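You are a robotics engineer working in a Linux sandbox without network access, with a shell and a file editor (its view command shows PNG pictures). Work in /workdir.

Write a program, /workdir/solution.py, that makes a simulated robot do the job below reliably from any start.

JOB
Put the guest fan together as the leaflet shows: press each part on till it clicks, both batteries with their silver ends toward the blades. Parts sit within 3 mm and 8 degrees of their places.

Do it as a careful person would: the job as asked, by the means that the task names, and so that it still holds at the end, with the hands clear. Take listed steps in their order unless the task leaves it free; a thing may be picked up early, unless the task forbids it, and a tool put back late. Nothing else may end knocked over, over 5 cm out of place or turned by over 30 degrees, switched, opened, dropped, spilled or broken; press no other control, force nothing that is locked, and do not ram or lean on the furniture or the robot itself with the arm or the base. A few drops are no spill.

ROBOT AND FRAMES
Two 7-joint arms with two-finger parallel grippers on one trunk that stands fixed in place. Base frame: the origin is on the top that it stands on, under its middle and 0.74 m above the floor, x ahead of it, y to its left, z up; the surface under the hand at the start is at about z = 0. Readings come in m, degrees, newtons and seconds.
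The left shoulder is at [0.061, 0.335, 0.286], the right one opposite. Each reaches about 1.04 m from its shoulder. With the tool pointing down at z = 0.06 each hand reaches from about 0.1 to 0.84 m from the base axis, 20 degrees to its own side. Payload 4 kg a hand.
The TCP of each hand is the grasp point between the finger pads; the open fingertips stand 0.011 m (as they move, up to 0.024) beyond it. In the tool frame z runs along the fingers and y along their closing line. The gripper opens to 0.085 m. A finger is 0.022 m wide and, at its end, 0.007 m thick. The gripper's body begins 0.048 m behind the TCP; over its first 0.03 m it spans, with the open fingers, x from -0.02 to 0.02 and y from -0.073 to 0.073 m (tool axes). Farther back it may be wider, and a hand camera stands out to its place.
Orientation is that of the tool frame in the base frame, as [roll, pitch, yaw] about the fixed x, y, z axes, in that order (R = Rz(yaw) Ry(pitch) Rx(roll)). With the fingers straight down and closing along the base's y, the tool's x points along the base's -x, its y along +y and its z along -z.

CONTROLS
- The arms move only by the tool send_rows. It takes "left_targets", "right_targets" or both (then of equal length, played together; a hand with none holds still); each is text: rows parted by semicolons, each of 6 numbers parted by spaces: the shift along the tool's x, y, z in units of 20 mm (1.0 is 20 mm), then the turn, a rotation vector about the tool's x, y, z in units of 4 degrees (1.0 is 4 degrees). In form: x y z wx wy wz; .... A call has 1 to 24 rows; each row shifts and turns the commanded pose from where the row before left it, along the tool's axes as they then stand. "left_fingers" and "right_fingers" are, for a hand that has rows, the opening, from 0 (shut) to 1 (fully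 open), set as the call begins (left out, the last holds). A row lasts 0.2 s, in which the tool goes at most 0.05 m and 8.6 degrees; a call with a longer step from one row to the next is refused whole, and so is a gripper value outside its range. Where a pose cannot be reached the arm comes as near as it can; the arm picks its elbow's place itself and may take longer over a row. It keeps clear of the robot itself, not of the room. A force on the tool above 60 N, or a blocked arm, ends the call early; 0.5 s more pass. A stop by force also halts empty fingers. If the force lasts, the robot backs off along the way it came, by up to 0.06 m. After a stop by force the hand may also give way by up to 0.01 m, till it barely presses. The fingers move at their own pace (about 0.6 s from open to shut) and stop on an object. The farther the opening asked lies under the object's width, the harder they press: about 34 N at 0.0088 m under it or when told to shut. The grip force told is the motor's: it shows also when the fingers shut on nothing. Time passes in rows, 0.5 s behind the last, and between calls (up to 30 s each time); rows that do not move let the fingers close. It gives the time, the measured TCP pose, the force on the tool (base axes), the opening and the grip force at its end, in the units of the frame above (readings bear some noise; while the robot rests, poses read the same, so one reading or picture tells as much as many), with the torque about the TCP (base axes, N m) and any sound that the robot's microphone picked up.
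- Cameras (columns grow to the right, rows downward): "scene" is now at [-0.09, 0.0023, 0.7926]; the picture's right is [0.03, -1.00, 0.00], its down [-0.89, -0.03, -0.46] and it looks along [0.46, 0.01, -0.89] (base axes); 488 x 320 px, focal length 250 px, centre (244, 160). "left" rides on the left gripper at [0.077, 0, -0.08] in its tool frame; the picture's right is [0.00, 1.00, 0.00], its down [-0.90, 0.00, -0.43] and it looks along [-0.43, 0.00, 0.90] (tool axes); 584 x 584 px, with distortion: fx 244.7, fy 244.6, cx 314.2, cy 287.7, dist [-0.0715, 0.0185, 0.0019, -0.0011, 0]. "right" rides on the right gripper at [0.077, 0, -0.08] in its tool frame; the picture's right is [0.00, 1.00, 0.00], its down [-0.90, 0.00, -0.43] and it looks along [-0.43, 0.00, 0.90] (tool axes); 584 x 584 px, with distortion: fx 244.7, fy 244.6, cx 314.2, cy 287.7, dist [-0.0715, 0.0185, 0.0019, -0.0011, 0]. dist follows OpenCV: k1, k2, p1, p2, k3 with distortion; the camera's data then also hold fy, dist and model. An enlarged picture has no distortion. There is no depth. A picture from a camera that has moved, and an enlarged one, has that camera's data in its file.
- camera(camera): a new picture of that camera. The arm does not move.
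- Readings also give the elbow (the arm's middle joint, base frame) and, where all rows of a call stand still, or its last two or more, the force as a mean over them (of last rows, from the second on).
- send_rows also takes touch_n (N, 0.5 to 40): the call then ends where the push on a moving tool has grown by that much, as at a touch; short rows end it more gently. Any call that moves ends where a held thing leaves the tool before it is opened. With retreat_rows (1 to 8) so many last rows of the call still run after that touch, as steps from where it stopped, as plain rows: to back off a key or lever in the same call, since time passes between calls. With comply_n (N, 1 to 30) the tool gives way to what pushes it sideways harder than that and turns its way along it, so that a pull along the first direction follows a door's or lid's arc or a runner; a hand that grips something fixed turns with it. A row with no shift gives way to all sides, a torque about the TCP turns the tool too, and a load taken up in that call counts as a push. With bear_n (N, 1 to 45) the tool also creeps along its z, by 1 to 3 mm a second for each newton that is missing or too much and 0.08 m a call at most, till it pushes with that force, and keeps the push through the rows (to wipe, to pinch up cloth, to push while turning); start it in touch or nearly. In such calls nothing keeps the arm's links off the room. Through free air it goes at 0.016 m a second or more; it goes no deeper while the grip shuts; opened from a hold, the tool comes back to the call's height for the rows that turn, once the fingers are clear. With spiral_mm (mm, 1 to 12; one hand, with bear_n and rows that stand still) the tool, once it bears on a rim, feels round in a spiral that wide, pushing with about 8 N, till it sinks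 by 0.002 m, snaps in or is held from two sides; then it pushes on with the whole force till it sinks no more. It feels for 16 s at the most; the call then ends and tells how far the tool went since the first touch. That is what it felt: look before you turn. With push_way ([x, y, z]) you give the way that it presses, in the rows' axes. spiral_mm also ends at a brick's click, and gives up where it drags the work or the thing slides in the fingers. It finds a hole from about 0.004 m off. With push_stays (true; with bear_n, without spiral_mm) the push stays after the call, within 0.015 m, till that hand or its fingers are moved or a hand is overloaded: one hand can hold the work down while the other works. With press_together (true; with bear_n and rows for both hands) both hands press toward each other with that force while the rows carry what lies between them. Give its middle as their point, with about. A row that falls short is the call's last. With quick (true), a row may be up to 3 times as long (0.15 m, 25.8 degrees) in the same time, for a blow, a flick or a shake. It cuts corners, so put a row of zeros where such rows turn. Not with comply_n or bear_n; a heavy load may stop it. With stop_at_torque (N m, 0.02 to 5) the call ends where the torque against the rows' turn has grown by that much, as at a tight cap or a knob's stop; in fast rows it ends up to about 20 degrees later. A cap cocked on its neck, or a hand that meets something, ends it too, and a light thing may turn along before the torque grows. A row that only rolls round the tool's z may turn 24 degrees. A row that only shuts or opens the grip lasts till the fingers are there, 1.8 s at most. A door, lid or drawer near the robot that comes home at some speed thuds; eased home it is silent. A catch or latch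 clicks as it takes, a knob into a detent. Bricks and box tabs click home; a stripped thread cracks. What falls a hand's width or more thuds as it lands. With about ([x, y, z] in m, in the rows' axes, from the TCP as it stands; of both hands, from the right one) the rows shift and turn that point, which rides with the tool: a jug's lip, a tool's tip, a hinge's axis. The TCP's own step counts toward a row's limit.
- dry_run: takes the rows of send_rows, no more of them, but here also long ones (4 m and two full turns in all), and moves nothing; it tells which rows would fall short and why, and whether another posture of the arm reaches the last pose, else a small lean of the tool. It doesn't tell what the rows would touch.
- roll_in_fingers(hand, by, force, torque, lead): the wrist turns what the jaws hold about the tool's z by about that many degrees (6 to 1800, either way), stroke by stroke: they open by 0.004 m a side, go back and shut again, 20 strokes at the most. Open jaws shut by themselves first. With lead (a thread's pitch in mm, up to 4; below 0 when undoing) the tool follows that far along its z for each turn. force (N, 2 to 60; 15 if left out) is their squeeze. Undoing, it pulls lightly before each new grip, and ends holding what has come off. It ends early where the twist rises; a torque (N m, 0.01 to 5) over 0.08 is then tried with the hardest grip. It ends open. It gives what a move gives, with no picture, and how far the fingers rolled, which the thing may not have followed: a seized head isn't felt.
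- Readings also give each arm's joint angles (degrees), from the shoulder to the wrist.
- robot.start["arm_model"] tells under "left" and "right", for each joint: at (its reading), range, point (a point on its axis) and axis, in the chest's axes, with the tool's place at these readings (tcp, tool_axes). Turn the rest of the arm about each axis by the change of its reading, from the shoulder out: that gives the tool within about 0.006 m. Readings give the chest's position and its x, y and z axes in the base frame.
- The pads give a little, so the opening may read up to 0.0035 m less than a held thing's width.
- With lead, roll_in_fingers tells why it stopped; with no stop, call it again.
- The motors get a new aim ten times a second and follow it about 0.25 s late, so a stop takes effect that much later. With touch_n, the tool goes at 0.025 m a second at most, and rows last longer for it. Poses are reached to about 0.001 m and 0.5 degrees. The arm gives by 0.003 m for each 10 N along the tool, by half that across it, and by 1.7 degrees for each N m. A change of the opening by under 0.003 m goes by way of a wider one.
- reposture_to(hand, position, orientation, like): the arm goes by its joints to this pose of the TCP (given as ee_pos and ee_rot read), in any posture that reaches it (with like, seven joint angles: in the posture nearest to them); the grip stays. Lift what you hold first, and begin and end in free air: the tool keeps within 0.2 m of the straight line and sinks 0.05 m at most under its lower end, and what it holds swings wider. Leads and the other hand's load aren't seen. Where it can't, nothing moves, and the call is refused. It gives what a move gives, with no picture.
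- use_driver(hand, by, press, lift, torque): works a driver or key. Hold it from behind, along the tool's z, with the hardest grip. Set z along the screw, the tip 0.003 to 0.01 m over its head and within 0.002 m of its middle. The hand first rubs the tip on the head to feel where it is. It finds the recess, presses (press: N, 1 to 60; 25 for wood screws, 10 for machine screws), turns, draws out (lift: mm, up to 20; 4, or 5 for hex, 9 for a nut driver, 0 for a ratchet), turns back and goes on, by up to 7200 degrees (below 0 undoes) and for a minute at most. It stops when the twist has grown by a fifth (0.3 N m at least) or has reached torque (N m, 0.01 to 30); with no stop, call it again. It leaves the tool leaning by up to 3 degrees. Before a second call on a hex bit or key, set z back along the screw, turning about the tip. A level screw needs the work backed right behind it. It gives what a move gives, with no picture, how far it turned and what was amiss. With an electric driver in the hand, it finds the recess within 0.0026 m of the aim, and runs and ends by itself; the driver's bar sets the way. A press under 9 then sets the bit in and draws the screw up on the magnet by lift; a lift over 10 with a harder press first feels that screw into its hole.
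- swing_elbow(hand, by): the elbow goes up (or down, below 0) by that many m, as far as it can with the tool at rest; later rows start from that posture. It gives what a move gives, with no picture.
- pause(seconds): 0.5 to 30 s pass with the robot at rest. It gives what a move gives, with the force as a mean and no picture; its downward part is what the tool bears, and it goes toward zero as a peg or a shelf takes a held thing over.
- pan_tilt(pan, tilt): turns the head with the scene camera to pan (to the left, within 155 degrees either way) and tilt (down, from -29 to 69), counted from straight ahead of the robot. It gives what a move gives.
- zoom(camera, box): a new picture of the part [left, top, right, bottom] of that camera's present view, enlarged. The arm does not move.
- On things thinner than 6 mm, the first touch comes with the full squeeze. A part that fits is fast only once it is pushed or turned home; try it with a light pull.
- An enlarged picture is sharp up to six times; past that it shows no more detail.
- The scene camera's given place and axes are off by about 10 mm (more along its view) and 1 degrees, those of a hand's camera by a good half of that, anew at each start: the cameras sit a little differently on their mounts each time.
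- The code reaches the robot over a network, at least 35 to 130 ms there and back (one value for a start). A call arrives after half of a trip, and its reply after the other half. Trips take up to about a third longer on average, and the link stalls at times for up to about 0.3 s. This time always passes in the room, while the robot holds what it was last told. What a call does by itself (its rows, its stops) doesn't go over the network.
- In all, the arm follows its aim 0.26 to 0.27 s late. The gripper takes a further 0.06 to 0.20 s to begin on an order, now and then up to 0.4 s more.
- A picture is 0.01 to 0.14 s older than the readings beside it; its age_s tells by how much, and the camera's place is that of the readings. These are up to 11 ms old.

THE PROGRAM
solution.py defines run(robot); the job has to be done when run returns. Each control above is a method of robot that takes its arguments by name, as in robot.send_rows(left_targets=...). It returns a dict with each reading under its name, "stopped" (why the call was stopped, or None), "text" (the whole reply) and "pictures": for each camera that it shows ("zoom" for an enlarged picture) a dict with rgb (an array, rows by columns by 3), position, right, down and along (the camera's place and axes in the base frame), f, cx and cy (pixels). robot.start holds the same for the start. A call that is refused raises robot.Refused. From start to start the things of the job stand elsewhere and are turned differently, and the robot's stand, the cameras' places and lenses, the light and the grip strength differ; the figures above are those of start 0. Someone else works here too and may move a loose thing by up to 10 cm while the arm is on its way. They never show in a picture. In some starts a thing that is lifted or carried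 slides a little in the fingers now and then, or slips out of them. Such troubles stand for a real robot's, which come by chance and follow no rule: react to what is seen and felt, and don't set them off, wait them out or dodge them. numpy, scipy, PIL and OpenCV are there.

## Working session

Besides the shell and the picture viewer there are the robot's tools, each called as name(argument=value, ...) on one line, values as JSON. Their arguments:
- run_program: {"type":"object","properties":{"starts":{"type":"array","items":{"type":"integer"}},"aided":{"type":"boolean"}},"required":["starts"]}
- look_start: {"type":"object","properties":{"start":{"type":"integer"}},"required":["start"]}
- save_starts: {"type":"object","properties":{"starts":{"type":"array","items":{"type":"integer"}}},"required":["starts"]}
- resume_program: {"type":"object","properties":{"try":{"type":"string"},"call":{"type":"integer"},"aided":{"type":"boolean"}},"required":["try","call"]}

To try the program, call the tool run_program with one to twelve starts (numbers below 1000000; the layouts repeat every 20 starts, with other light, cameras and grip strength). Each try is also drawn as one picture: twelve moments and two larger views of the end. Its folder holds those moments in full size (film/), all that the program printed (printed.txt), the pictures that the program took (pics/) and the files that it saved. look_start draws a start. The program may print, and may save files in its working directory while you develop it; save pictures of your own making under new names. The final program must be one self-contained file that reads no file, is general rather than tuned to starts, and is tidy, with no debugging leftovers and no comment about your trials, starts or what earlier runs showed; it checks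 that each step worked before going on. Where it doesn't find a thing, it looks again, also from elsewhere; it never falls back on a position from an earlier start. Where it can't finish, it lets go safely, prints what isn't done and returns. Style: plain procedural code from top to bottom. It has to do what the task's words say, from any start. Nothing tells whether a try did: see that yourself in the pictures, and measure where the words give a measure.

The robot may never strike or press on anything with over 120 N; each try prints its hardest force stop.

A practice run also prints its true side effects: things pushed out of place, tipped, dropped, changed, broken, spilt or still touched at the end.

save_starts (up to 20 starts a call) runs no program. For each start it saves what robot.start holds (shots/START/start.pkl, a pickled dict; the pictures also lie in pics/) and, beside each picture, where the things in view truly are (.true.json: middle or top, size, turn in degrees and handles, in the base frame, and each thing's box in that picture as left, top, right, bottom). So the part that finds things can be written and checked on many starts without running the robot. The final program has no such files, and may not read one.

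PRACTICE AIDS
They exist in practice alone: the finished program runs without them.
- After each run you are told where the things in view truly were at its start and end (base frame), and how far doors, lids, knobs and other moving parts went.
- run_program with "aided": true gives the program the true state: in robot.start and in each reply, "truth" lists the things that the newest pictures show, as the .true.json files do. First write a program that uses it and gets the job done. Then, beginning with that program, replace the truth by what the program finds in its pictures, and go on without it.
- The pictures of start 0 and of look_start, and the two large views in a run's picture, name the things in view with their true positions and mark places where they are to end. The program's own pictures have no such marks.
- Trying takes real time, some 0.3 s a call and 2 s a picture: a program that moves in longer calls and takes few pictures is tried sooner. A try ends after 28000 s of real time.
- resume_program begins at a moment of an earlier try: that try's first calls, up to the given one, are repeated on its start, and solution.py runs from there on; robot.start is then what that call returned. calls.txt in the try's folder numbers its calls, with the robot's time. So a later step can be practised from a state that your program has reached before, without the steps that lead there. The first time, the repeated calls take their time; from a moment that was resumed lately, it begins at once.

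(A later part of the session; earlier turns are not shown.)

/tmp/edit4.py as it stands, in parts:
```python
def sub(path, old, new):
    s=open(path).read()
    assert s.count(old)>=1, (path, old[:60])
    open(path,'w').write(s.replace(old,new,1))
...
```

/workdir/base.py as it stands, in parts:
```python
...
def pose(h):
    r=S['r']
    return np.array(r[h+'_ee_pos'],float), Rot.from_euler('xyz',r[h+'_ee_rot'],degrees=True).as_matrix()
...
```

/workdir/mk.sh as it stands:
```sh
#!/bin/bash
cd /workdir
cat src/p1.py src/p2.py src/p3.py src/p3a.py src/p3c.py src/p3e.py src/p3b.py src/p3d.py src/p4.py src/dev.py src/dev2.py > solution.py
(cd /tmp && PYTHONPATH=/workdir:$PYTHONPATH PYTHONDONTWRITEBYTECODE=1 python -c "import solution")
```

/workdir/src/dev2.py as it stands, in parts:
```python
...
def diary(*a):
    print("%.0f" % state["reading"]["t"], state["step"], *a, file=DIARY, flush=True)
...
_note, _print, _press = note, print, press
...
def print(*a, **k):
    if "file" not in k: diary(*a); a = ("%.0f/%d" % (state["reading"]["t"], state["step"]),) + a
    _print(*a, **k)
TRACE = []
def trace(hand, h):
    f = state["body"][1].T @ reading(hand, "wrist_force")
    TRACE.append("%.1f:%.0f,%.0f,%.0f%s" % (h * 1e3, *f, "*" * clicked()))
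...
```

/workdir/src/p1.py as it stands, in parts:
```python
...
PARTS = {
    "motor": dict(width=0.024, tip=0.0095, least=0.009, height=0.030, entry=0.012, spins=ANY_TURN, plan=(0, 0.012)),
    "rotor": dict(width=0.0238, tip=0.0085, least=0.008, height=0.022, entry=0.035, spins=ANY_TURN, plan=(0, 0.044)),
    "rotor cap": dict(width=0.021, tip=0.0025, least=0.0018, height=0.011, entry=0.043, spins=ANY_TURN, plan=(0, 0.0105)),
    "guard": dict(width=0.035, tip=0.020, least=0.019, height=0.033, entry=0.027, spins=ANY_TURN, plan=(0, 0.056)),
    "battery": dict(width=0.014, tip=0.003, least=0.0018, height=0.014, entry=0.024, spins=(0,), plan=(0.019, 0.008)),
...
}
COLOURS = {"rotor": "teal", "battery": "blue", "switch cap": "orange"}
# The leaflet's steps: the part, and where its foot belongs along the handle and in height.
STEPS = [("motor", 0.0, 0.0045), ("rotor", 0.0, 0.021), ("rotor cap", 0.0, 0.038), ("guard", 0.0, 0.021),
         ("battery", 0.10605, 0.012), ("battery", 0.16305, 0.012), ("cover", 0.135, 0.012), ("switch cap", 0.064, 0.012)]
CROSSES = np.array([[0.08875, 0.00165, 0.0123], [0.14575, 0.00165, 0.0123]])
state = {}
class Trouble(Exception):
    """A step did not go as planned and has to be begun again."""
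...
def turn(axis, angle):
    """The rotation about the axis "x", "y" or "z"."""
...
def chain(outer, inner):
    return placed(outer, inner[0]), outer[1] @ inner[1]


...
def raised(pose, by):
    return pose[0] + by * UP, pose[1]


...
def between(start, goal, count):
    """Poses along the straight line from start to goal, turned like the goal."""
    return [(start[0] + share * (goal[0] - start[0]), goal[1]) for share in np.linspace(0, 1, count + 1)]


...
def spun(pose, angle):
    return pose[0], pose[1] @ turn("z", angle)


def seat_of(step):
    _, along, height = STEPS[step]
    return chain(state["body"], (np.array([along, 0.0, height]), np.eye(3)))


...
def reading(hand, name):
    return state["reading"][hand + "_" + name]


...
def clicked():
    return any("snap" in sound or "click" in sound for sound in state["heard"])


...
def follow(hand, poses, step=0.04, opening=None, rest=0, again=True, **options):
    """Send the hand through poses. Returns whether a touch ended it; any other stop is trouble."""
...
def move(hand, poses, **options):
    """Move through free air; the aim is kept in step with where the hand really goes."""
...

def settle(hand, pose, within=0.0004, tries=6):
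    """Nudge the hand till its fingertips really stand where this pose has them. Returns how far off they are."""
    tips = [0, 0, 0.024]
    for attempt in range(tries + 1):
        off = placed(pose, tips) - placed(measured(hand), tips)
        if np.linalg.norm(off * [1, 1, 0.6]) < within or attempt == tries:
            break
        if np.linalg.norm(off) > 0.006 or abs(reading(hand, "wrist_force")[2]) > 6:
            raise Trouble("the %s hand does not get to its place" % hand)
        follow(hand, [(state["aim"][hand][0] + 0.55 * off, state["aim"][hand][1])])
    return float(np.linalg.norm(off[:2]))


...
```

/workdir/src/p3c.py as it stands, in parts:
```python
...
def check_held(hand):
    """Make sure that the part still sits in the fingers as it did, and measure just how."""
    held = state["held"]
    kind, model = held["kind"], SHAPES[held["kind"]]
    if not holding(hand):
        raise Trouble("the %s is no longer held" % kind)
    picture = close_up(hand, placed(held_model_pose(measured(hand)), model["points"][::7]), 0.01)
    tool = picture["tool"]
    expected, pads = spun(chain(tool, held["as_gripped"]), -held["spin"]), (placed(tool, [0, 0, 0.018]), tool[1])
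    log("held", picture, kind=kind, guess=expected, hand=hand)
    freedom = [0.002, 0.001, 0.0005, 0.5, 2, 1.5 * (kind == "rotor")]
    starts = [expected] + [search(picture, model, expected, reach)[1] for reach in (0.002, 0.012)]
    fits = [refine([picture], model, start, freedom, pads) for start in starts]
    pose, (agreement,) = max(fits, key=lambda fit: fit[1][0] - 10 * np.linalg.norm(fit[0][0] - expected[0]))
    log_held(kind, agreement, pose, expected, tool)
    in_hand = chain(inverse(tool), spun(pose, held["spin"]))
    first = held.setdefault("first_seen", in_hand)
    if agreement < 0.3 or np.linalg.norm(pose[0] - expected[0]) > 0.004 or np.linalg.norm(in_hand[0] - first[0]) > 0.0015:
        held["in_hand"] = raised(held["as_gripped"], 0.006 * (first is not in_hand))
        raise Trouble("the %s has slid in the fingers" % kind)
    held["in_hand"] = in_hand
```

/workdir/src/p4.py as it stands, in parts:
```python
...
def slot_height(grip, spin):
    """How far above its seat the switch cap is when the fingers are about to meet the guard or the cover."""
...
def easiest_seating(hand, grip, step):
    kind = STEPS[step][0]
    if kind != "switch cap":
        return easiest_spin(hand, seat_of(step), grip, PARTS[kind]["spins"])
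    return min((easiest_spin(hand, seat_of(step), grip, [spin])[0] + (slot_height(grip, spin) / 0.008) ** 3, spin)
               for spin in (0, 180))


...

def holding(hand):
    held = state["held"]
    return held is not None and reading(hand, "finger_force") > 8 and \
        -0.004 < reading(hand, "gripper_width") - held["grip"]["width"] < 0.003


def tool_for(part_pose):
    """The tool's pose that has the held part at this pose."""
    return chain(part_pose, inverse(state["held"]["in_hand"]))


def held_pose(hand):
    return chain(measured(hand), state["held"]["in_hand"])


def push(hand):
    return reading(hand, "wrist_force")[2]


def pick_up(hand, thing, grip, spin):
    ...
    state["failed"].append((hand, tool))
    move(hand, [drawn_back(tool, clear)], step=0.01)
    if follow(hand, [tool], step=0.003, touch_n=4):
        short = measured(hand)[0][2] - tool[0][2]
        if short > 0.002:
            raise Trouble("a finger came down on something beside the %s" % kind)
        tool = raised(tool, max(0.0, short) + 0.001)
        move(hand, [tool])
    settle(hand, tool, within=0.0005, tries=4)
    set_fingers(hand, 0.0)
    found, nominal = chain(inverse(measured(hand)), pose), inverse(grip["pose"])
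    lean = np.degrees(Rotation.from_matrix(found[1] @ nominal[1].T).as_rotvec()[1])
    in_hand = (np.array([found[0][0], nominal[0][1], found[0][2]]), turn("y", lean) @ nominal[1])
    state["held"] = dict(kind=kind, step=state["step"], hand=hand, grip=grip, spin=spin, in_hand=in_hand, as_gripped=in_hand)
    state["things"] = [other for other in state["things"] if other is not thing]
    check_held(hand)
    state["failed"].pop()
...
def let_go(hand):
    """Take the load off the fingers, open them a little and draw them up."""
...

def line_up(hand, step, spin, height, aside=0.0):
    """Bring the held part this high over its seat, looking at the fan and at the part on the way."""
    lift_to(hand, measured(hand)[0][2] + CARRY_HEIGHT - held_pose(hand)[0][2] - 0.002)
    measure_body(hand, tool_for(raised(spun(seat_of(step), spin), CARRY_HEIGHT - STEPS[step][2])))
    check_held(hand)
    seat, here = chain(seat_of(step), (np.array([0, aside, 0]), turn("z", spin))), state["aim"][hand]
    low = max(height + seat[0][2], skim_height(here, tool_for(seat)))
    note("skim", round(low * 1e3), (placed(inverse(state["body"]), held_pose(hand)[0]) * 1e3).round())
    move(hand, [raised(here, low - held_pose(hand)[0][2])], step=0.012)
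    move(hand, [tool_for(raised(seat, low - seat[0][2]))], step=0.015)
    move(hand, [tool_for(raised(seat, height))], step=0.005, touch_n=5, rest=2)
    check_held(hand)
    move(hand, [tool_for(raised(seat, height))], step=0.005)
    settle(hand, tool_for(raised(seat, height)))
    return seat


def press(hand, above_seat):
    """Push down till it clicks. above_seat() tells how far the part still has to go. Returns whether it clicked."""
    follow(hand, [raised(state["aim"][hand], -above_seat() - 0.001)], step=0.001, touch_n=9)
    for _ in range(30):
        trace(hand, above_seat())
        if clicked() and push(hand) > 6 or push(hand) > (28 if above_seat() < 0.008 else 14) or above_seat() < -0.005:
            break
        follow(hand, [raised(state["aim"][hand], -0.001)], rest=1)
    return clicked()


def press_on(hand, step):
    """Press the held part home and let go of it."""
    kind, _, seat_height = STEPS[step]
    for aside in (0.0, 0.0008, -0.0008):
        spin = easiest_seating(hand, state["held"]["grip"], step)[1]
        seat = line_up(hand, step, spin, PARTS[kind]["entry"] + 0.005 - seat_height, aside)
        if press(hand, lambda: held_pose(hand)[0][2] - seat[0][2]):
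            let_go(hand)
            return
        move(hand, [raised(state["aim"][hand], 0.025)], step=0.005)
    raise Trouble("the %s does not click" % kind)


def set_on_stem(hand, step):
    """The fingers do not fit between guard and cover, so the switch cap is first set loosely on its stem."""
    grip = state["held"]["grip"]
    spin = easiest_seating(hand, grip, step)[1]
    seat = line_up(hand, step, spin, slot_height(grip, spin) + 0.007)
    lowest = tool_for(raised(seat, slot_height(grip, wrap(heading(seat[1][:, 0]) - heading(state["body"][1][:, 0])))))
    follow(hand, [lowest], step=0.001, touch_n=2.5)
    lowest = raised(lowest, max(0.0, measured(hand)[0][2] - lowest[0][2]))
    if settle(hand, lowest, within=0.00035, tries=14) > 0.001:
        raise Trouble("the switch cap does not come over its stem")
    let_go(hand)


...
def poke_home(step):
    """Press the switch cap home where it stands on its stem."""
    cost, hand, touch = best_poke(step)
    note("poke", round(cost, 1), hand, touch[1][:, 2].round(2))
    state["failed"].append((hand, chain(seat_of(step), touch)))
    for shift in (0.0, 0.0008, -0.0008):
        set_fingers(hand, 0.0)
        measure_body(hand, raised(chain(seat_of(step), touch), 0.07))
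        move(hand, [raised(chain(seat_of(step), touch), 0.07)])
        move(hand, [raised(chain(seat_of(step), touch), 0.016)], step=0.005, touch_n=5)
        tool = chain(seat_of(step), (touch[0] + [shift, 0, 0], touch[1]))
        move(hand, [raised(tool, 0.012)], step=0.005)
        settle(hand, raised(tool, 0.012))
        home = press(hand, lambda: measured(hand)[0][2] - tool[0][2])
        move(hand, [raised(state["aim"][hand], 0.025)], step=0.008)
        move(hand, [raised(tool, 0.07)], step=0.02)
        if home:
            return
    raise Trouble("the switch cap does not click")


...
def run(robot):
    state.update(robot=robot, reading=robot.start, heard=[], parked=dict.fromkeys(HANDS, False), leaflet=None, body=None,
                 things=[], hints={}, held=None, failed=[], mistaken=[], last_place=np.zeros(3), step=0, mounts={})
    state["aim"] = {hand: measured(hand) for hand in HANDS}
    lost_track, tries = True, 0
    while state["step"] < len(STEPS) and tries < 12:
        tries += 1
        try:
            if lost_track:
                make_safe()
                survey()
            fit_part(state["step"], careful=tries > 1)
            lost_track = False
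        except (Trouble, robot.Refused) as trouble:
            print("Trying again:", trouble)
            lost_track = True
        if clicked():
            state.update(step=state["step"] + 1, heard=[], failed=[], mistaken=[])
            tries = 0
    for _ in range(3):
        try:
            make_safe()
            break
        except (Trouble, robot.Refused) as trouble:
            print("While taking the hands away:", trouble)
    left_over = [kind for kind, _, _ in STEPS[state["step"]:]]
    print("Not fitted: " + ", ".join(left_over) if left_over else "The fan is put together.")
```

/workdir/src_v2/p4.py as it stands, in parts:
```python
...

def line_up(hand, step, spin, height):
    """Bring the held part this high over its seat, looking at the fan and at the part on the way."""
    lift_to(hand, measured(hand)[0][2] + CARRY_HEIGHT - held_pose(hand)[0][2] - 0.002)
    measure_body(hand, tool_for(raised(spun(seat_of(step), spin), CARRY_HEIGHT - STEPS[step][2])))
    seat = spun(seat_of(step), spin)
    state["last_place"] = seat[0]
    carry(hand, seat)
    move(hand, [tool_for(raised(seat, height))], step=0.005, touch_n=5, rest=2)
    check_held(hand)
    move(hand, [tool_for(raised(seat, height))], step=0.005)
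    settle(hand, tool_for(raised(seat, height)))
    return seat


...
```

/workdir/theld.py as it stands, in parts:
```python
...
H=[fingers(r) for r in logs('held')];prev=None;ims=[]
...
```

```bash
cd /workdir; for s in 127 90; do echo == $s; grep -E "peck|along|held|fit body" runs/039_start$s/diary.txt | cut -c1-190 | head -n 14 | tail -n 12; done; cat > bst.py <<'E'
import glob,re,sys,collections,numpy as np
B=collections.defaultdict(list);H=collections.defaultdict(list)
for p in sys.argv[1:]:
  for f in sorted(glob.glob('runs/%s*/diary.txt'%p)):
    for l in open(f):
        m=re.match(r'(\d+) (\d) fit body \[([\d.]+) *\].*T\[ *(\S+) +(\S+) ',l)
        if m and float(m[3])>0.5: B[int(m[2])].append((float(m[4]),float(m[5])))
        m=re.match(r'(\d+) (\d) held (.*?) ([\d.]+) \[(.*?)\] T\[(.*?)\]',l)
        if m and float(m[4])>0.4: H[m[3]].append(np.array(m[6].split(),float)-np.array(m[5].split(),float)[:3])
for k in sorted(B): a=np.array(B[k]);print('body',k,len(a),np.median(a,0).round(2),(1.48*np.median(abs(a-np.median(a,0)),0)).round(2))
for k in H: a=np.array(H[k]);print(k,len(a),np.median(a,0).round(2),(1.48*np.median(abs(a-np.median(a,0)),0)).round(2))
E
python bst.py 028 037 038; cat theld.py
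```

```text
== 127
114 0 held cover 0.73 [-0.5 -0.5 -0.1 -0.3] T[ 0.1 -1.2  0.9] yaw-180 tilt0 w28.8
119 0 held cover 0.75 [-0.4 -0.6 -0.3 -0.4] T[ 0.4 -1.1  0.4] yaw-180 tilt0 w28.8
139 0 peck 0.0 [0.3, -0.3, 11.6] r[-0.1, 0.1, -0.1] True [0.3, 1.0, 8.7] r[-0.2, -0.3, -0.2] F[-0.2 -0.3  5.2] T[-0.06 -0.17  0.  ] at(34,-8)
153 0 peck 0.5 [0.5, 0.4, 10.9] r[-0.1, 0.1, -0.1] True [-0.6, 1.1, 8.6] r[0.1, -0.1, 0.0] F[ 0.2 -1.1  5.7] T[-0.04 -0.05  0.  ] at(7,0)
167 0 peck 1.0 [-0.0, 0.9, 10.8] r[0.2, -0.1, 0.1] True [-0.3, 1.2, 6.9] r[0.2, -0.1, 0.1] F[ 0.3 -0.4  0.6] T[-0.01 -0.01 -0.01] at(2,3)
179 0 peck 1.5 [-0.5, 1.6, 11.2] r[0.2, -0.1, 0.1] False [-0.4, 1.4, 5.6] r[0.2, -0.1, 0.1] 
193 0 peck 2.0 [-1.0, 1.6, 10.8] r[0.2, -0.1, 0.1] True [-1.3, 2.3, 8.5] r[0.2, -0.0, 0.1] F[ 0.  -0.3  3.6] T[-0.04  0.01  0.02] at(-4,-6)
207 0 peck -0.5 [0.3, -0.9, 11.6] r[-0.3, 0.4, 0.1] True [-0.1, -1.2, 9.3] r[-0.2, 0.2, 0.2] F[-0.7  0.4  2.6] T[ 0.03 -0.15 -0.02] at(65,7)
221 0 peck -1.0 [-0.3, -2.3, 12.0] r[-0.1, -0.1, -0.2] True [-0.4, -1.6, 8.7] r[-0.0, -0.3, -0.2] F[-0.5 -1.   1.7] T[ 0.03 -0.09  0.01] at(60,35)
235 0 peck -1.5 [-0.6, -1.5, 11.1] r[-0.1, -0.1, -0.2] True [0.7, -0.6, 8.6] r[0.2, -0.1, -0.2] F[0.2 0.5 4.6] T[ 0.05 -0.24  0.05] at(51,8)
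249 0 peck -2.0 [0.7, -1.8, 10.8] r[-0.0, 0.3, -0.2] True [0.2, -2.2, 8.9] r[0.1, 0.1, -0.2] F[ 0.2 -0.1  2.4] T[ 0.06 -0.08  0.  ] at(30,25)
315 0 fit body [0.77] [304.9  24.3   0. ] yaw-90.4 tilt0.0 T[-1.2  1.3 -0. ] yaw-1 tilt0
== 90
172 0 held cover 0.75 [ 0.3  0.4 -0.3 -0.3] T[1.2 0.  0.5] yaw-0 tilt0 w28.9
176 0 held cover 0.77 [ 0.3  0.4 -0.3 -0.2] T[1.9 0.5 0.4] yaw-0 tilt1 w28.9
194 0 peck 0.0 [0.3, -0.3, 11.1] r[-0.1, 0.2, -0.0] False [0.4, 1.0, 4.4] r[-0.0, 0.1, -0.0] 
209 0 peck 0.5 [0.7, 0.5, 11.8] r[-0.1, 0.2, -0.0] True [0.4, -0.6, 8.6] r[-0.0, -0.0, -0.0] F[-0.9  0.5  2.3] T[ 0.03 -0.16  0.04] at(83,4)
221 0 peck 1.0 [-0.2, 1.1, 10.7] r[-0.0, -0.0, -0.0] False [-0.2, 1.0, 5.2] r[-0.0, -0.0, -0.0] 
230 0 peck 1.5 [-0.1, 1.5, 10.9] r[-0.0, -0.0, -0.0] True [-0.3, 1.4, 8.8] r[-0.1, -0.1, -0.0] F[0.2 0.7 3.9] T[-0.03 -0.07  0.03] at(16,-11)
244 0 peck 2.0 [1.3, 2.7, 10.9] r[-0.0, -0.0, -0.0] True [1.9, 2.1, 8.6] r[-0.1, -0.1, -0.0] F[ 0.9 -0.2  3.1] T[-0.04 -0.06 -0.01] at(12,-8)
256 0 peck -0.5 [-0.9, -1.1, 11.7] r[-0.0, -0.0, -0.0] False [-0.2, -0.3, 5.7] r[-0.0, -0.0, -0.0] 
268 0 peck -1.0 [-0.6, -0.9, 10.9] r[-0.0, -0.0, -0.0] False [-0.8, -0.8, 5.1] r[-0.0, -0.0, -0.0] 
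283 0 peck -1.5 [-0.3, -0.7, 11.6] r[-0.0, -0.0, -0.0] True [0.4, -1.7, 8.7] r[0.1, -0.0, -0.0] F[1.  0.7 3.1] T[ 0.07 -0.04 -0.01] at(3,13)
298 0 peck -2.0 [-0.4, -2.1, 10.9] r[-0.0, -0.0, -0.0] True [0.8, -1.4, 8.2] r[-0.0, 0.4, 0.1] F[-0.3 -1.5  3.6] T[ 0.09  0.15 -0.02] at(-38,36)
342 0 fit body [0.78] [393.1 137.7   0. ] yaw-175.1 tilt0.0 T[-1.1  0.5 -0. ] yaw0 tilt0
body 0 32 [0.   0.45] [0.67 0.22]
body 1 25 [-0.3  0.2] [0.74 0.44]
body 2 28 [-0.3  -0.05] [0.52 0.67]
body 3 34 [-0.1  0.1] [0.3  0.44]
body 4 23 [-0.1  0.1] [0.59 0.59]
body 5 19 [-0.2 -0.1] [0.44 0.74]
body 6 36 [ 0.1 -0.4] [0.3  1.11]
body 7 34 [-0.25  0.35] [0.52 1.11]
motor 65 [-0.6  0.1  0. ] [0.74 0.44 0.44]
rotor 62 [-0.1  0.2  0.3] [0.67 0.59 0.3 ]
rotor cap 59 [0.1 0.1 0. ] [0.74 0.59 0.3 ]
guard 55 [0.  0.1 0.1] [0.74 0.59 0.44]
battery 112 [-0.1  -0.25  0.2 ] [0.74 0.52 0.59]
cover 61 [ 0.1 -0.2  0.8] [0.89 0.59 0.74]
switch cap 44 [ 0.2  -0.15  0.15] [0.52 0.74 0.37]
from tv import *
H=[fingers(r) for r in logs('held')];prev=None;ims=[]
for r in H:
    k=r['kind'];g=r['guess'];t=truth_of(r,k,g[0]);tool=r['tool']
    if k=='rotor' :
        g=max(search(r,SHAPES[k],g,.001,range(0,72,2)),key=lambda x:0) if 0 else (g[0],search(r,SHAPES[k],g,.001,range(0,72,2))[1][1])
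    fr=(placed(tool,[0,0,.018]),tool[1])
    pose,ag=refine([r],SHAPES[k],g,[.001,.0005,.001,.5,2,.5+2*(k=='rotor')],fr)
    d=tool[1].T@(pose[0]-g[0])*1e3;rv=np.degrees(Rotation.from_matrix(tool[1].T@pose[1]@g[1].T@tool[1]).as_rotvec())
    key=(r['file'].split('/')[1][9:],k,r['step'])
    if key!=prev: print('\n',key,end=' ')
    prev=key
    print('| %d'%(ag[0]*100),' '.join('%.1f'%v for v in np.r_[d,rv[1]]),'(T %s %d)'%((tool[1].T@(t['pose'][0]-g[0])*1e3).round(),t['tilt']) if t and (np.linalg.norm(t['pose'][0]-g[0])>.002 or t['tilt']>2) else '',end=' ')
```

```bash
cd /workdir; grep -h "tilt" runs/0[23]*/printed.txt | grep "@" | tr ';' '\n' | sed 's/^ *//; s/^[0-9]*\/[0-9] //' | sort | awk '{print}' | cut -c1-70 | column -c 200 | head -50; echo; grep -h "fit fallen" runs/02[5-9]*/diary.txt runs/03[0-8]*/diary.txt | awk '{ if ($0 ~ /\[0\.[5-9]/) print }' | sed 's/^[0-9]* [0-9] fit fallen //; s/ \[0.*tilt\([0-9.]*\) *\(T.*\)\?$/ \1/' | awk '{t=$NF; $NF=""; printf "%s %d\n",$0,int(t/20+0.5)*20}' | sort | uniq -c; grep -l "left the tool" runs/0*/diary.txt | wc -l; grep -h "left the tool" runs/0[23]*/diary.txt | awk '{print $2}' | sort | uniq -c
```

```text
      6 battery  0
      4 cover  0
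     10 cover  180
     38 cover  20
      1 cover  80
      2 guard  0
      1 guard  20
      8 motor  0
      1 motor  100
      1 motor  140
      1 motor  160
      2 motor  180
      4 rotor  0
      2 rotor cap  0
      4 rotor cap  120
      3 rotor cap  60
      1 rotor cap  80
      2 switch cap  0
8
      2 0
      2 1
      1 2
      2 3
      3 4
      1 7bash: column: command not found
```

```bash
cd /workdir; cat runs/0[23]*/printed.txt | grep "@" | tr ';' '\n' | sed 's/^ *//; s/^[0-9]*\/[0-9] //' | sed 's/ @.*tilt/ /' | awk '{t=$NF; $NF=""; printf "%s %d\n",$0,int(t/20+0.5)*20}' | sort | uniq -c; grep -H "left the tool\|no longer held\|has slid" runs/0[23]*/printed.txt | sed 's/runs\///; s/printed.txt//; s/Trying again: //; s/stopped in row [0-9]* //; s/; the comm.*//' | cut -c1-90
```

```text
      1 battery  0
      1 battery  100
      4 battery  120
      1 battery  140
      1 battery  180
      2 battery  20
      1 battery  40
      1 battery  80
      1 cover  0
      2 cover  100
      1 cover  160
      5 guard  20
      1 motor  0
      1 rotor  0
      2 rotor  20
      2 rotor cap  0
      1 rotor cap  140
      1 rotor cap  180
      1 rotor cap  80
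      3 switch cap  0
      1 switch cap  100
      2 switch cap  180
      1 switch cap  80
022_start49/:(right hand): the held thing left the tool
022_start49/:(right hand): the held thing left the tool
026_start81/:352/5 the battery has slid in the fingers
026_start81/:509/7 the switch cap has slid in the fingers
026_start81/:572/7 the switch cap has slid in the fingers
026_start83/:312/5 the battery has slid in the fingers
026_start83/:432/6 the cover has slid in the fingers
026_start83/:539/7 the switch cap has slid in the fingers
026_start86/:265/4 the battery has slid in the fingers
026_start86/:394/5 the battery has slid in the fingers
026_start86/:451/5 the battery has slid in the fingers
026_start86/:512/5 the battery has slid in the fingers
026_start86/:572/5 the battery has slid in the fingers
026_start86/:631/5 the battery has slid in the fingers
026_start86/:692/5 the battery has slid in the fingers
026_start86/:750/5 the battery has slid in the fingers
026_start86/:810/5 the battery has slid in the fingers
026_start86/:979/7 the switch cap has slid in the fingers
026_start86/:1046/7 the switch cap has slid in the fingers
026_start86/:1100/7 the switch cap has slid in the fingers
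026_start90/:149/1 (left hand): the held thing left the tool
026_start90/:430/6 the cover has slid in the fingers
026_start90/:604/7 (left hand): the held thing left the tool
028_start49/:267/3 (left hand): the held thing left the tool
028_start92/:296/3 the guard has slid in the fingers
030_start114/:129/0 the motor has slid in the fingers
030_start92/:297/3 the guard has slid in the fingers
030_start92/:300/3 (left hand): the held thing left the tool
031_start132/:the cover has slid in the fingers
031_start132/:the cover has slid in the fingers
037_start124/:233/2 (right hand): the held thing left the tool
037_start124/:875/4 (right hand): the held thing left the tool
037_start125/:104/0 (right hand): the held thing left the tool
037_start83/:277/4 (left hand): the held thing left the tool
038_start124/:155/1 (right hand): the held thing left the tool
038_start124/:334/4 (right hand): the held thing left the tool
038_start124/:510/6 the cover is no longer held
038_start125/:104/0 the motor is no longer held
038_start125/:200/0 the motor has slid in the fingers
```

```bash
cd /workdir; rm -rf src_v3; cp -r src src_v3; python - <<'E'
exec(open('/tmp/edit4.py').read())
P1,P4,P3C='/workdir/src/p1.py','/workdir/src/p4.py','/workdir/src/p3c.py'
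sub(P1,'("cover", 0.135, 0.012)','("cover", 0.1343, 0.012)')
sub(P1,'''COLOURS = {''','''# The hardest that a part is pressed, in N. The cover clicks easily and would twist in the fingers under more.
FORCES = dict.fromkeys(PARTS, 18) | {"cover": 8, "switch cap": 28}
# Where a part catches on an edge, it is tried again this far along and across the handle, and turned by this much.
NUDGES = [(0, 0, 0), (-0.0006, 0.0008, 0), (0.0006, -0.0008, 0), (-0.001, 0, 0.7), (0.001, 0, -0.7), (0, 0.0015, 0), (0, -0.0015, 0)]
COLOURS = {''')
sub(P1,'def settle(hand, pose, within=0.0004, tries=6):','def settle(hand, pose, within=0.0004, tries=10):')
sub(P1,'< within or attempt == tries','< within * (1 + attempt / 14) or attempt == tries')
between(P4,'def holding(hand):','def tool_for','''def holding(hand):
    held = state["held"]
    return held is not None and reading(hand, "finger_force") > 8 and reading(hand, "gripper_width") > min(0.008, held["grip"]["width"] / 2)


''')
sub(P4,'def line_up(hand, step, spin, height, aside=0.0):','def line_up(hand, step, spin, height):')
sub(P4,'''    seat, here = chain(seat_of(step), (np.array([0, aside, 0]), turn("z", spin))), state["aim"][hand]''','''    seat, here = spun(seat_of(step), spin), state["aim"][hand]''')
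between(P4,'''    move(hand, [tool_for(raised(seat, height))], step=0.005, touch_n=5, rest=2)''','def set_on_stem','''    move(hand, [tool_for(raised(seat, height))], step=0.005, touch_n=5, rest=2)
    return seat


def hold_at(hand, part_pose):
    """Look at the held part once more and bring it exactly to this pose."""
    check_held(hand)
    move(hand, [tool_for(part_pose)], step=0.005)
    settle(hand, tool_for(part_pose))


def press(hand, force, above_seat):
    """Push down till it clicks. above_seat() tells how far the part still has to go. Returns whether it clicked."""
    follow(hand, [raised(state["aim"][hand], -above_seat() - 0.001)], step=0.001, touch_n=min(9, force / 2))
    for _ in range(30):
        trace(hand, above_seat())
        if clicked() and push(hand) > 6 or push(hand) > (force if above_seat() < 0.0065 else 8) or above_seat() < -0.005:
            break
        follow(hand, [raised(state["aim"][hand], -0.001)], rest=1)
    return clicked()


def press_on(hand, step):
    """Press the held part home and let go of it."""
    kind, _, seat_height = STEPS[step]
    height = PARTS[kind]["entry"] + 0.005 - seat_height
    for nudges in (NUDGES[:3], NUDGES):
        spin = easiest_seating(hand, state["held"]["grip"], step)[1]
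        seat = line_up(hand, step, spin, height)
        for along, across, twist in nudges:
            hold_at(hand, chain(seat_of(step), (np.array([along, across, height]), turn("z", spin + twist))))
            before = state["aim"][hand]
            if press(hand, FORCES[kind], lambda: held_pose(hand)[0][2] - seat[0][2]):
                let_go(hand)
                return
            move(hand, [before], step=0.004, rest=2)
    raise Trouble("the %s does not click" % kind)


''')
sub(P4,'''    seat = line_up(hand, step, spin, slot_height(grip, spin) + 0.007)
''','''    seat = line_up(hand, step, spin, slot_height(grip, spin) + 0.007)
    hold_at(hand, raised(seat, slot_height(grip, spin) + 0.007))
''')
sub(P4,'within=0.00035, tries=14)','within=0.00035, tries=28)')
sub(P4,'home = press(hand, lambda:','home = press(hand, FORCES["switch cap"], lambda:')
sub(P4,'settle(hand, tool, within=0.0005, tries=4)','settle(hand, tool, within=0.0005, tries=5)')
sub(P3C,'''    if agreement < 0.3 or np.linalg.norm(pose[0] - expected[0]) > 0.004 or np.linalg.norm(in_hand[0] - first[0]) > 0.0015:
''','''    askew = not -0.004 < reading(hand, "gripper_width") - held["grip"]["width"] < 0.003
    if askew or agreement < 0.3 or np.linalg.norm(pose[0] - expected[0]) > 0.004 or np.linalg.norm(in_hand[0] - first[0]) > 0.0015:
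''')
sub('/workdir/src/dev2.py','''def press(hand, above_seat):
    TRACE.clear(); r = _press(hand, above_seat);''','''def press(hand, force, above_seat):
    TRACE.clear(); r = _press(hand, force, above_seat);''')
E
./mk.sh; cat src/p3a.py
```

```text
# ---------------------------------------------------------------- finding things on the table

def from_above(pictures, xs, ys):
    """Pictures from one place, joined into one that looks straight down on this part of the table, a pixel to a millimetre."""
    eye = pictures[0]["position"]
    x, y = np.meshgrid(np.arange(xs[1], xs[0], -0.001), np.arange(ys[1], ys[0], -0.001), indexing="ij")
    points = np.stack([x, y, np.zeros_like(x)], -1)
    rgb, depth = np.zeros(points.shape, np.uint8), np.zeros(x.shape, np.float32)
    for picture in pictures:
        pixels = project(picture, points).astype(np.float32)
        inside = np.minimum(pixels, np.array(picture["rgb"].shape[1::-1], np.float32) - 1 - pixels).min(2)
        rgb[inside > depth] = cv2.remap(picture["rgb"], pixels, None, cv2.INTER_LINEAR)[inside > depth]
        depth = np.maximum(depth, inside)
    for frame, solids in pictures[0].get("in_front", []):
        coarse = points[::4, ::4]
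        hidden = behind(placed(inverse(frame), eye), placed(inverse(frame), coarse.reshape(-1, 3)), solids).reshape(coarse.shape[:2])
        rgb[cv2.resize(hidden.astype(np.uint8), x.shape[::-1]) > 0] = 0
    view = dict(rgb=rgb, f=1000 * eye[2], cx=1000 * (ys[1] - eye[1]), cy=1000 * (xs[1] - eye[0]), in_front=pictures[0].get("in_front", []))
    return with_pose(view, eye, np.array([[0, -1.0, 0], [-1.0, 0, 0], [0, 0, -1.0]]))


def disc(radius):
    return cv2.getStructuringElement(cv2.MORPH_ELLIPSE, (2 * radius + 1, 2 * radius + 1))


def paint_out(picture, mask, points, margin=2):
    """Clear the part of a mask that these points span in the picture."""
    hull = cv2.convexHull(np.round(project(picture, points)).astype(np.int32))
    cv2.fillConvexPoly(mask, hull, 0)
    cv2.polylines(mask, [hull], True, 0, 2 * margin + 1)


def colour_masks(picture):
    """Where the picture has the colours of the fan's parts and of the trays, judged against the table's."""
    shade = np.log(cv2.GaussianBlur(picture["rgb"].astype(np.float32), (0, 0), 0.8) + 3)
    tones = np.stack([shade[..., 0] - shade[..., 1], shade[..., 2] - shade[..., 1], shade[..., 1]], -1)
    valid = cv2.erode((picture["rgb"].max(2) > 0).astype(np.uint8), disc(3))
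    sample = tones[valid > 0][::23]
    red, blue, light = np.moveaxis(tones - np.median(sample[sample[:, 2] > np.percentile(sample[:, 2], 45)], axis=0), -1, 0)
    lit = light > -1.6
    masks = dict(teal=lit & (red < -0.35), orange=lit & (red > 0.5) & (blue < -0.3), blue=(light > -2) & (blue > 0.55) & (red < -0.1),
                 beige=(blue < np.interp(light, [0.0, 0.2], [-0.1, -0.045])) & (abs(red - 0.02) < 0.075) & (light > -0.3),
                 dark=(blue > 0.06) & (light < -0.25))
    masks = {name: mask.astype(np.uint8) for name, mask in masks.items()}
    return dict(masks, blue=cv2.morphologyEx(masks["blue"], cv2.MORPH_CLOSE, disc(3)), free=valid, light=light)


def peaks(picture, values, least, spacing, count, height):
    """The places, at this height, of the highest values."""
    values, places = values.astype(np.float32), []
    for _ in range(count):
        _, top, _, pixel = cv2.minMaxLoc(values)
        if top < least:
            break
        places.append(ray_to_plane(picture, pixel, height) * [1, 1, 0])
        cv2.circle(values, pixel, spacing, -1e3, -1)
    return places


def share(mask, radius):
    """For each pixel, how much of a disc round it the mask fills."""
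    return cv2.filter2D(mask.astype(np.float32), -1, disc(radius) / disc(radius).sum(), borderType=cv2.BORDER_CONSTANT)


def sampled(picture, values, points):
    column, row = np.round(project(picture, points)).astype(int).T
    return values[np.clip(row, 0, values.shape[0] - 1), np.clip(column, 0, values.shape[1] - 1)]


def best_heading(picture, mask, place, points, turns):
    """The turn at which these points, set at that place, lie most on the mask."""
    scores = [sampled(picture, mask, placed((place, turn("z", angle)), points)).mean() for angle in turns]
    return turns[int(np.argmax(np.convolve(np.tile(scores, 3), np.hanning(7), "same")[len(turns):2 * len(turns)]))]


def fitted(picture, model, place, yaw, reach, turns=(0,)):
    """How well a shape agrees with a picture from above near this place, and its pose there."""
    pose = search(picture, model, (place + floor_at(place) * UP, turn("z", yaw)), reach, turns, 0.001)[1]
    found, agreement = refine([picture], model, pose, [0.005, 0.005, 0.008, 0, 0, 3 * (len(turns) > 1)])
    return agreement[0], (ray_to_plane(picture, project(picture, found[0]), pose[0][2]), found[1])


def trays():
    return [thing["pose"] for thing in state["things"] if thing["kind"] == "tray"]


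def floor_at(place):
    return TRAY_FLOOR * any((abs(placed(inverse(tray), place)[:2]) < TRAY_HALF).all() for tray in trays())


def silver_end_first(picture, pose):
    """A battery's pose with its x pointing from the silver end to the blue one."""
    rgb = np.log(picture["rgb"] + 5.0)
    ends = [placed(pose, [[side * x, y, 0.013] for x in (0.015, 0.018, 0.021) for y in (-0.002, 0, 0.002)]) for side in (1, -1)]
    ahead, back = (np.median(sampled(picture, rgb[..., 2] - rgb[..., 0], end)) for end in ends)
    return pose if ahead > back else spun(pose, 180)


def find_leaflet(picture):
    pose = (np.array([0.52, 0.0, 0.0]), np.eye(3))
    for reach, turns, size in ((0.2, range(-12, 13, 3), 0.005), (0.03, range(-4, 5), 0.002)):
        score, pose = search(picture, LEAFLET_SHAPE, pose, reach, turns, size)
    return score, pose


def find_trays(picture, masks):
    found = []
    for place in peaks(picture, cv2.blur((masks["dark"] & masks["free"]).astype(np.float32), (201, 201)), 0.4, 260, 3, 0.0):
        pose = search(picture, TRAY_SHAPE, (place, np.eye(3)), 0.07, range(-90, 90, 3), 0.005)[1]
        found.append(search(picture, TRAY_SHAPE, pose, 0.01, np.arange(-3, 3.1, 0.5), 0.002))
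    return found


def find_fan(picture, masks):
    """The likely poses of the fan's body with what is on it by now, each with its agreement."""
    spine = np.array([[x, y, 0.015] for x in np.arange(0.06, 0.195, 0.005) for y in (-0.011, 0, 0.011)])
    mask = (masks["beige"] | masks["blue"] | masks["teal"]) & masks["free"]
    guesses = [(place, best_heading(picture, mask, place, spine, range(0, 360, 3))) for place in peaks(picture, share(mask, 54), 0.25, 70, 5, 0.02)]
    if state["body"] is not None:
        guesses.append((state["body"][0], heading(state["body"][1][:, 0])))
    return [fitted(picture, fan_shape(state["step"]), place, yaw, 0.03, range(-12, 13, 2)) for place, yaw in guesses]


def find_parts(picture, masks, kind):
    """The likely poses of a loose part of this kind, each with its agreement."""
    model, free = SHAPES[kind], masks["free"]
    if kind == "rotor":
        return [fitted(picture, model, place, 0, 0.015, range(0, 72, 4)) for place in peaks(picture, share(masks["teal"] & free, 44), 0.2, 70, 2, 0.008)]
    if kind == "switch cap":
        spots = share(masks["orange"] & free, 7) - share(masks["orange"], 16)
        return [fitted(picture, model, place, 0, 0.006) for place in peaks(picture, spots, 0.3, 15, 3, 0.012)]
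    if kind == "guard":
        return [fitted(picture, model, place, 0, 0.025) for place in peaks(picture, share(masks["beige"] & free, 56), 0.35, 70, 3, 0.02)]
    if kind == "cover":
        core = cv2.erode(masks["beige"] & free, disc(9))
        line = np.array([[x, 0, 0.02] for x in np.arange(-0.05, 0.051, 0.004)])
        return [fitted(picture, COVER_FROM_AFAR, place, best_heading(picture, core, place, line, range(0, 180, 3)), 0.025, range(-8, 9, 2))
                for place in peaks(picture, cv2.GaussianBlur(core.astype(np.float32), (0, 0), 25), 0.04, 60, 3, 0.02)]
    if kind == "battery":
        found, line = [], np.array([[x, y, 0.012] for x in np.arange(-0.018, 0.019, 0.002) for y in (-0.003, 0, 0.003)])
        for place in peaks(picture, cv2.GaussianBlur((masks["blue"] & free).astype(np.float32), (0, 0), 8), 0.3, 24, 4, 0.012):
            yaw = best_heading(picture, masks["blue"], place, line, range(0, 180, 3))
            found += [fitted(picture, model, place - 0.0075 * towards(way), way, 0.006, range(-9, 10, 3)) for way in (yaw, yaw + 180)]
        return found
    fine = resampled(picture, np.zeros(3), 0.001)
    rim = np.zeros(free.shape, np.float32)
    for angle in range(0, 180, 15):
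        way = towards(angle).astype(np.float32)
        strength = cv2.dilate(edge_strength(fine, fine["tensor"], way), disc(2))
        for side in (1, -1):
            rim += np.roll(strength, np.round(side * 12 * way[:2]).astype(int), (1, 0)) / 24
    return [fitted(picture, model, place, 0, 0.008) for place in peaks(picture, rim * (share(free, 12) > 0.7), 0.4, 18, 8, 0.012)]


def likeness(picture, masks, kind, pose):
    """From 0 to 1: how well the colours at this pose suit a part of this kind."""
    if kind == "battery":
        xs = np.arange(-0.023, 0.024, 0.002)
        blue = np.mean(sampled(picture, masks["blue"], placed(pose, [[x, 0, 0.012] for x in xs])) == (xs > -0.01))
        shine = sampled(picture, masks["light"], placed(pose, circle(0.0045, 0.012) - [0.018, 0, 0])).std()
        return blue * np.interp(shine, [0.1, 0.25], [0.75, 1.0])
    if kind in ("rotor cap", "motor"):
        top = placed(pose, np.r_[circle(0.003, 0), circle(0.006, 0)] + {"rotor cap": 0.011, "motor": 0.018}[kind] * UP)
        light = sampled(picture, masks["light"], top)
        white = np.median(light) > 0.1 and light.std() < 0.045
        return 1.0 if white == (kind == "rotor cap") else 0.7
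    return 1.0


def doubts(kind, pose):
    """How often a closer look has found no such part at this place."""
    return sum(kind == other and np.linalg.norm((pose[0] - place)[:2]) < 0.02 for other, place in state["mistaken"])


def missing(kind):
    """How many parts of this kind are neither fitted nor found."""
    return [step[0] for step in STEPS[state["step"]:]].count(kind) - [thing["kind"] for thing in state["things"]].count(kind)


def bare_table(picture, masks):
    """The mask of what is neither the robot nor the fan nor a part that has been found."""
    bare = masks["free"].copy()
    paint_out(picture, bare, placed(state["body"], lathe((0.052, 0), (0.056, 0.035))))
    paint_out(picture, bare, placed(state["body"], block(0.05, 0.197, -0.015, 0.015, 0, 0.02)))
    for x, y, radius, _ in POSTS:
        paint_out(picture, bare, circle(radius, 0) + [x, y, 0])
    for thing in state["things"]:
        if thing["kind"] != "tray":
            paint_out(picture, bare, placed(thing["pose"], SHAPES[thing["kind"]]["points"]))
    return bare


def new_spots(picture, masks):
    """The places on the bare table with edges that the scene camera did not see there at first."""
    fine = resampled(picture, np.zeros(3), 0.001)
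    edges = np.sqrt(np.linalg.norm(fine["tensor"], axis=2)) / fine["faint"]
    at_first = state.setdefault("first_edges", cv2.dilate(edges, disc(2)))
    fresh = np.clip(edges - 1.5 * at_first - 0.5, 0, 1) * cv2.erode(bare_table(picture, masks), disc(3))
    return peaks(picture, cv2.GaussianBlur(fresh, (0, 0), 6), 0.5, 45, 3, 0.01)


def find_loose(picture, masks, kinds):
    """Add those missing parts of these kinds that the picture shows to the things on the table."""
    bare = bare_table(picture, masks)
    for kind, least in (("guard", 0.45), ("cover", 0.52), ("rotor", 0.5), ("battery", 0.5), ("switch cap", 0.45), ("rotor cap", 0.55), ("motor", 0.6)):
        if kind not in kinds or not missing(kind):
            continue
        fits = find_parts(picture, masks if kind in ("rotor", "battery", "switch cap") else dict(masks, free=bare), kind)
        fits = [(score * likeness(picture, masks, kind, pose) - 0.12 * doubts(kind, pose), pose) for score, pose in fits]
        log_found(kind, fits)
        fits.sort(key=lambda fit: -fit[0])
        state["hints"][kind] = [ray_to_plane(picture, project(picture, middle_of(kind, pose)), 0.02) for _, pose in fits[:4]]
        for score, pose in fits:
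            taken = [thing["pose"] for thing in state["things"] if thing["kind"] == kind]
            taken += [seat_of(step) for step in range(state["step"]) if STEPS[step][0] == kind]
            another = all((abs(placed(inverse(other), pose[0])[:2]) > [0.035, 0.009]).any() for other in taken)
            if score > least and another and missing(kind):
                state["things"].append(dict(kind=kind, pose=pose))
                paint_out(picture, bare, placed(pose, SHAPES[kind]["points"]))


def find_all(picture):
    """Find the leaflet, the trays, the fan and the loose parts in a picture of the whole table."""
    masks = colour_masks(picture)
    score, leaflet = find_leaflet(picture)
    state["leaflet"], state["things"] = leaflet if score > 0.6 else None, []
    if score > 0.6:
        paint_out(picture, masks["free"], placed(leaflet, LEAFLET_CORNERS), 8)
    state["things"] = [dict(kind="tray", pose=pose) for score, pose in find_trays(picture, masks) if score > 0.63]
    fits = [(score - 0.08 * doubts("body", pose), pose) for score, pose in find_fan(picture, masks)]
    log_found("body", fits)
    score, body = max(fits, key=lambda fit: fit[0], default=(0, None))
    if score < 0.33:
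        raise Trouble("the fan's body is nowhere to be seen")
    state["body"] = body
    find_loose(picture, masks, PARTS)
    state["hints"]["new"] = new_spots(picture, masks)
```

```bash
cd /workdir; sed -i 's/{"cover": 8, "switch cap": 28}/{"cover": 12, "switch cap": 28}/' src/p1.py; ./mk.sh
```

```text
(no output)
```

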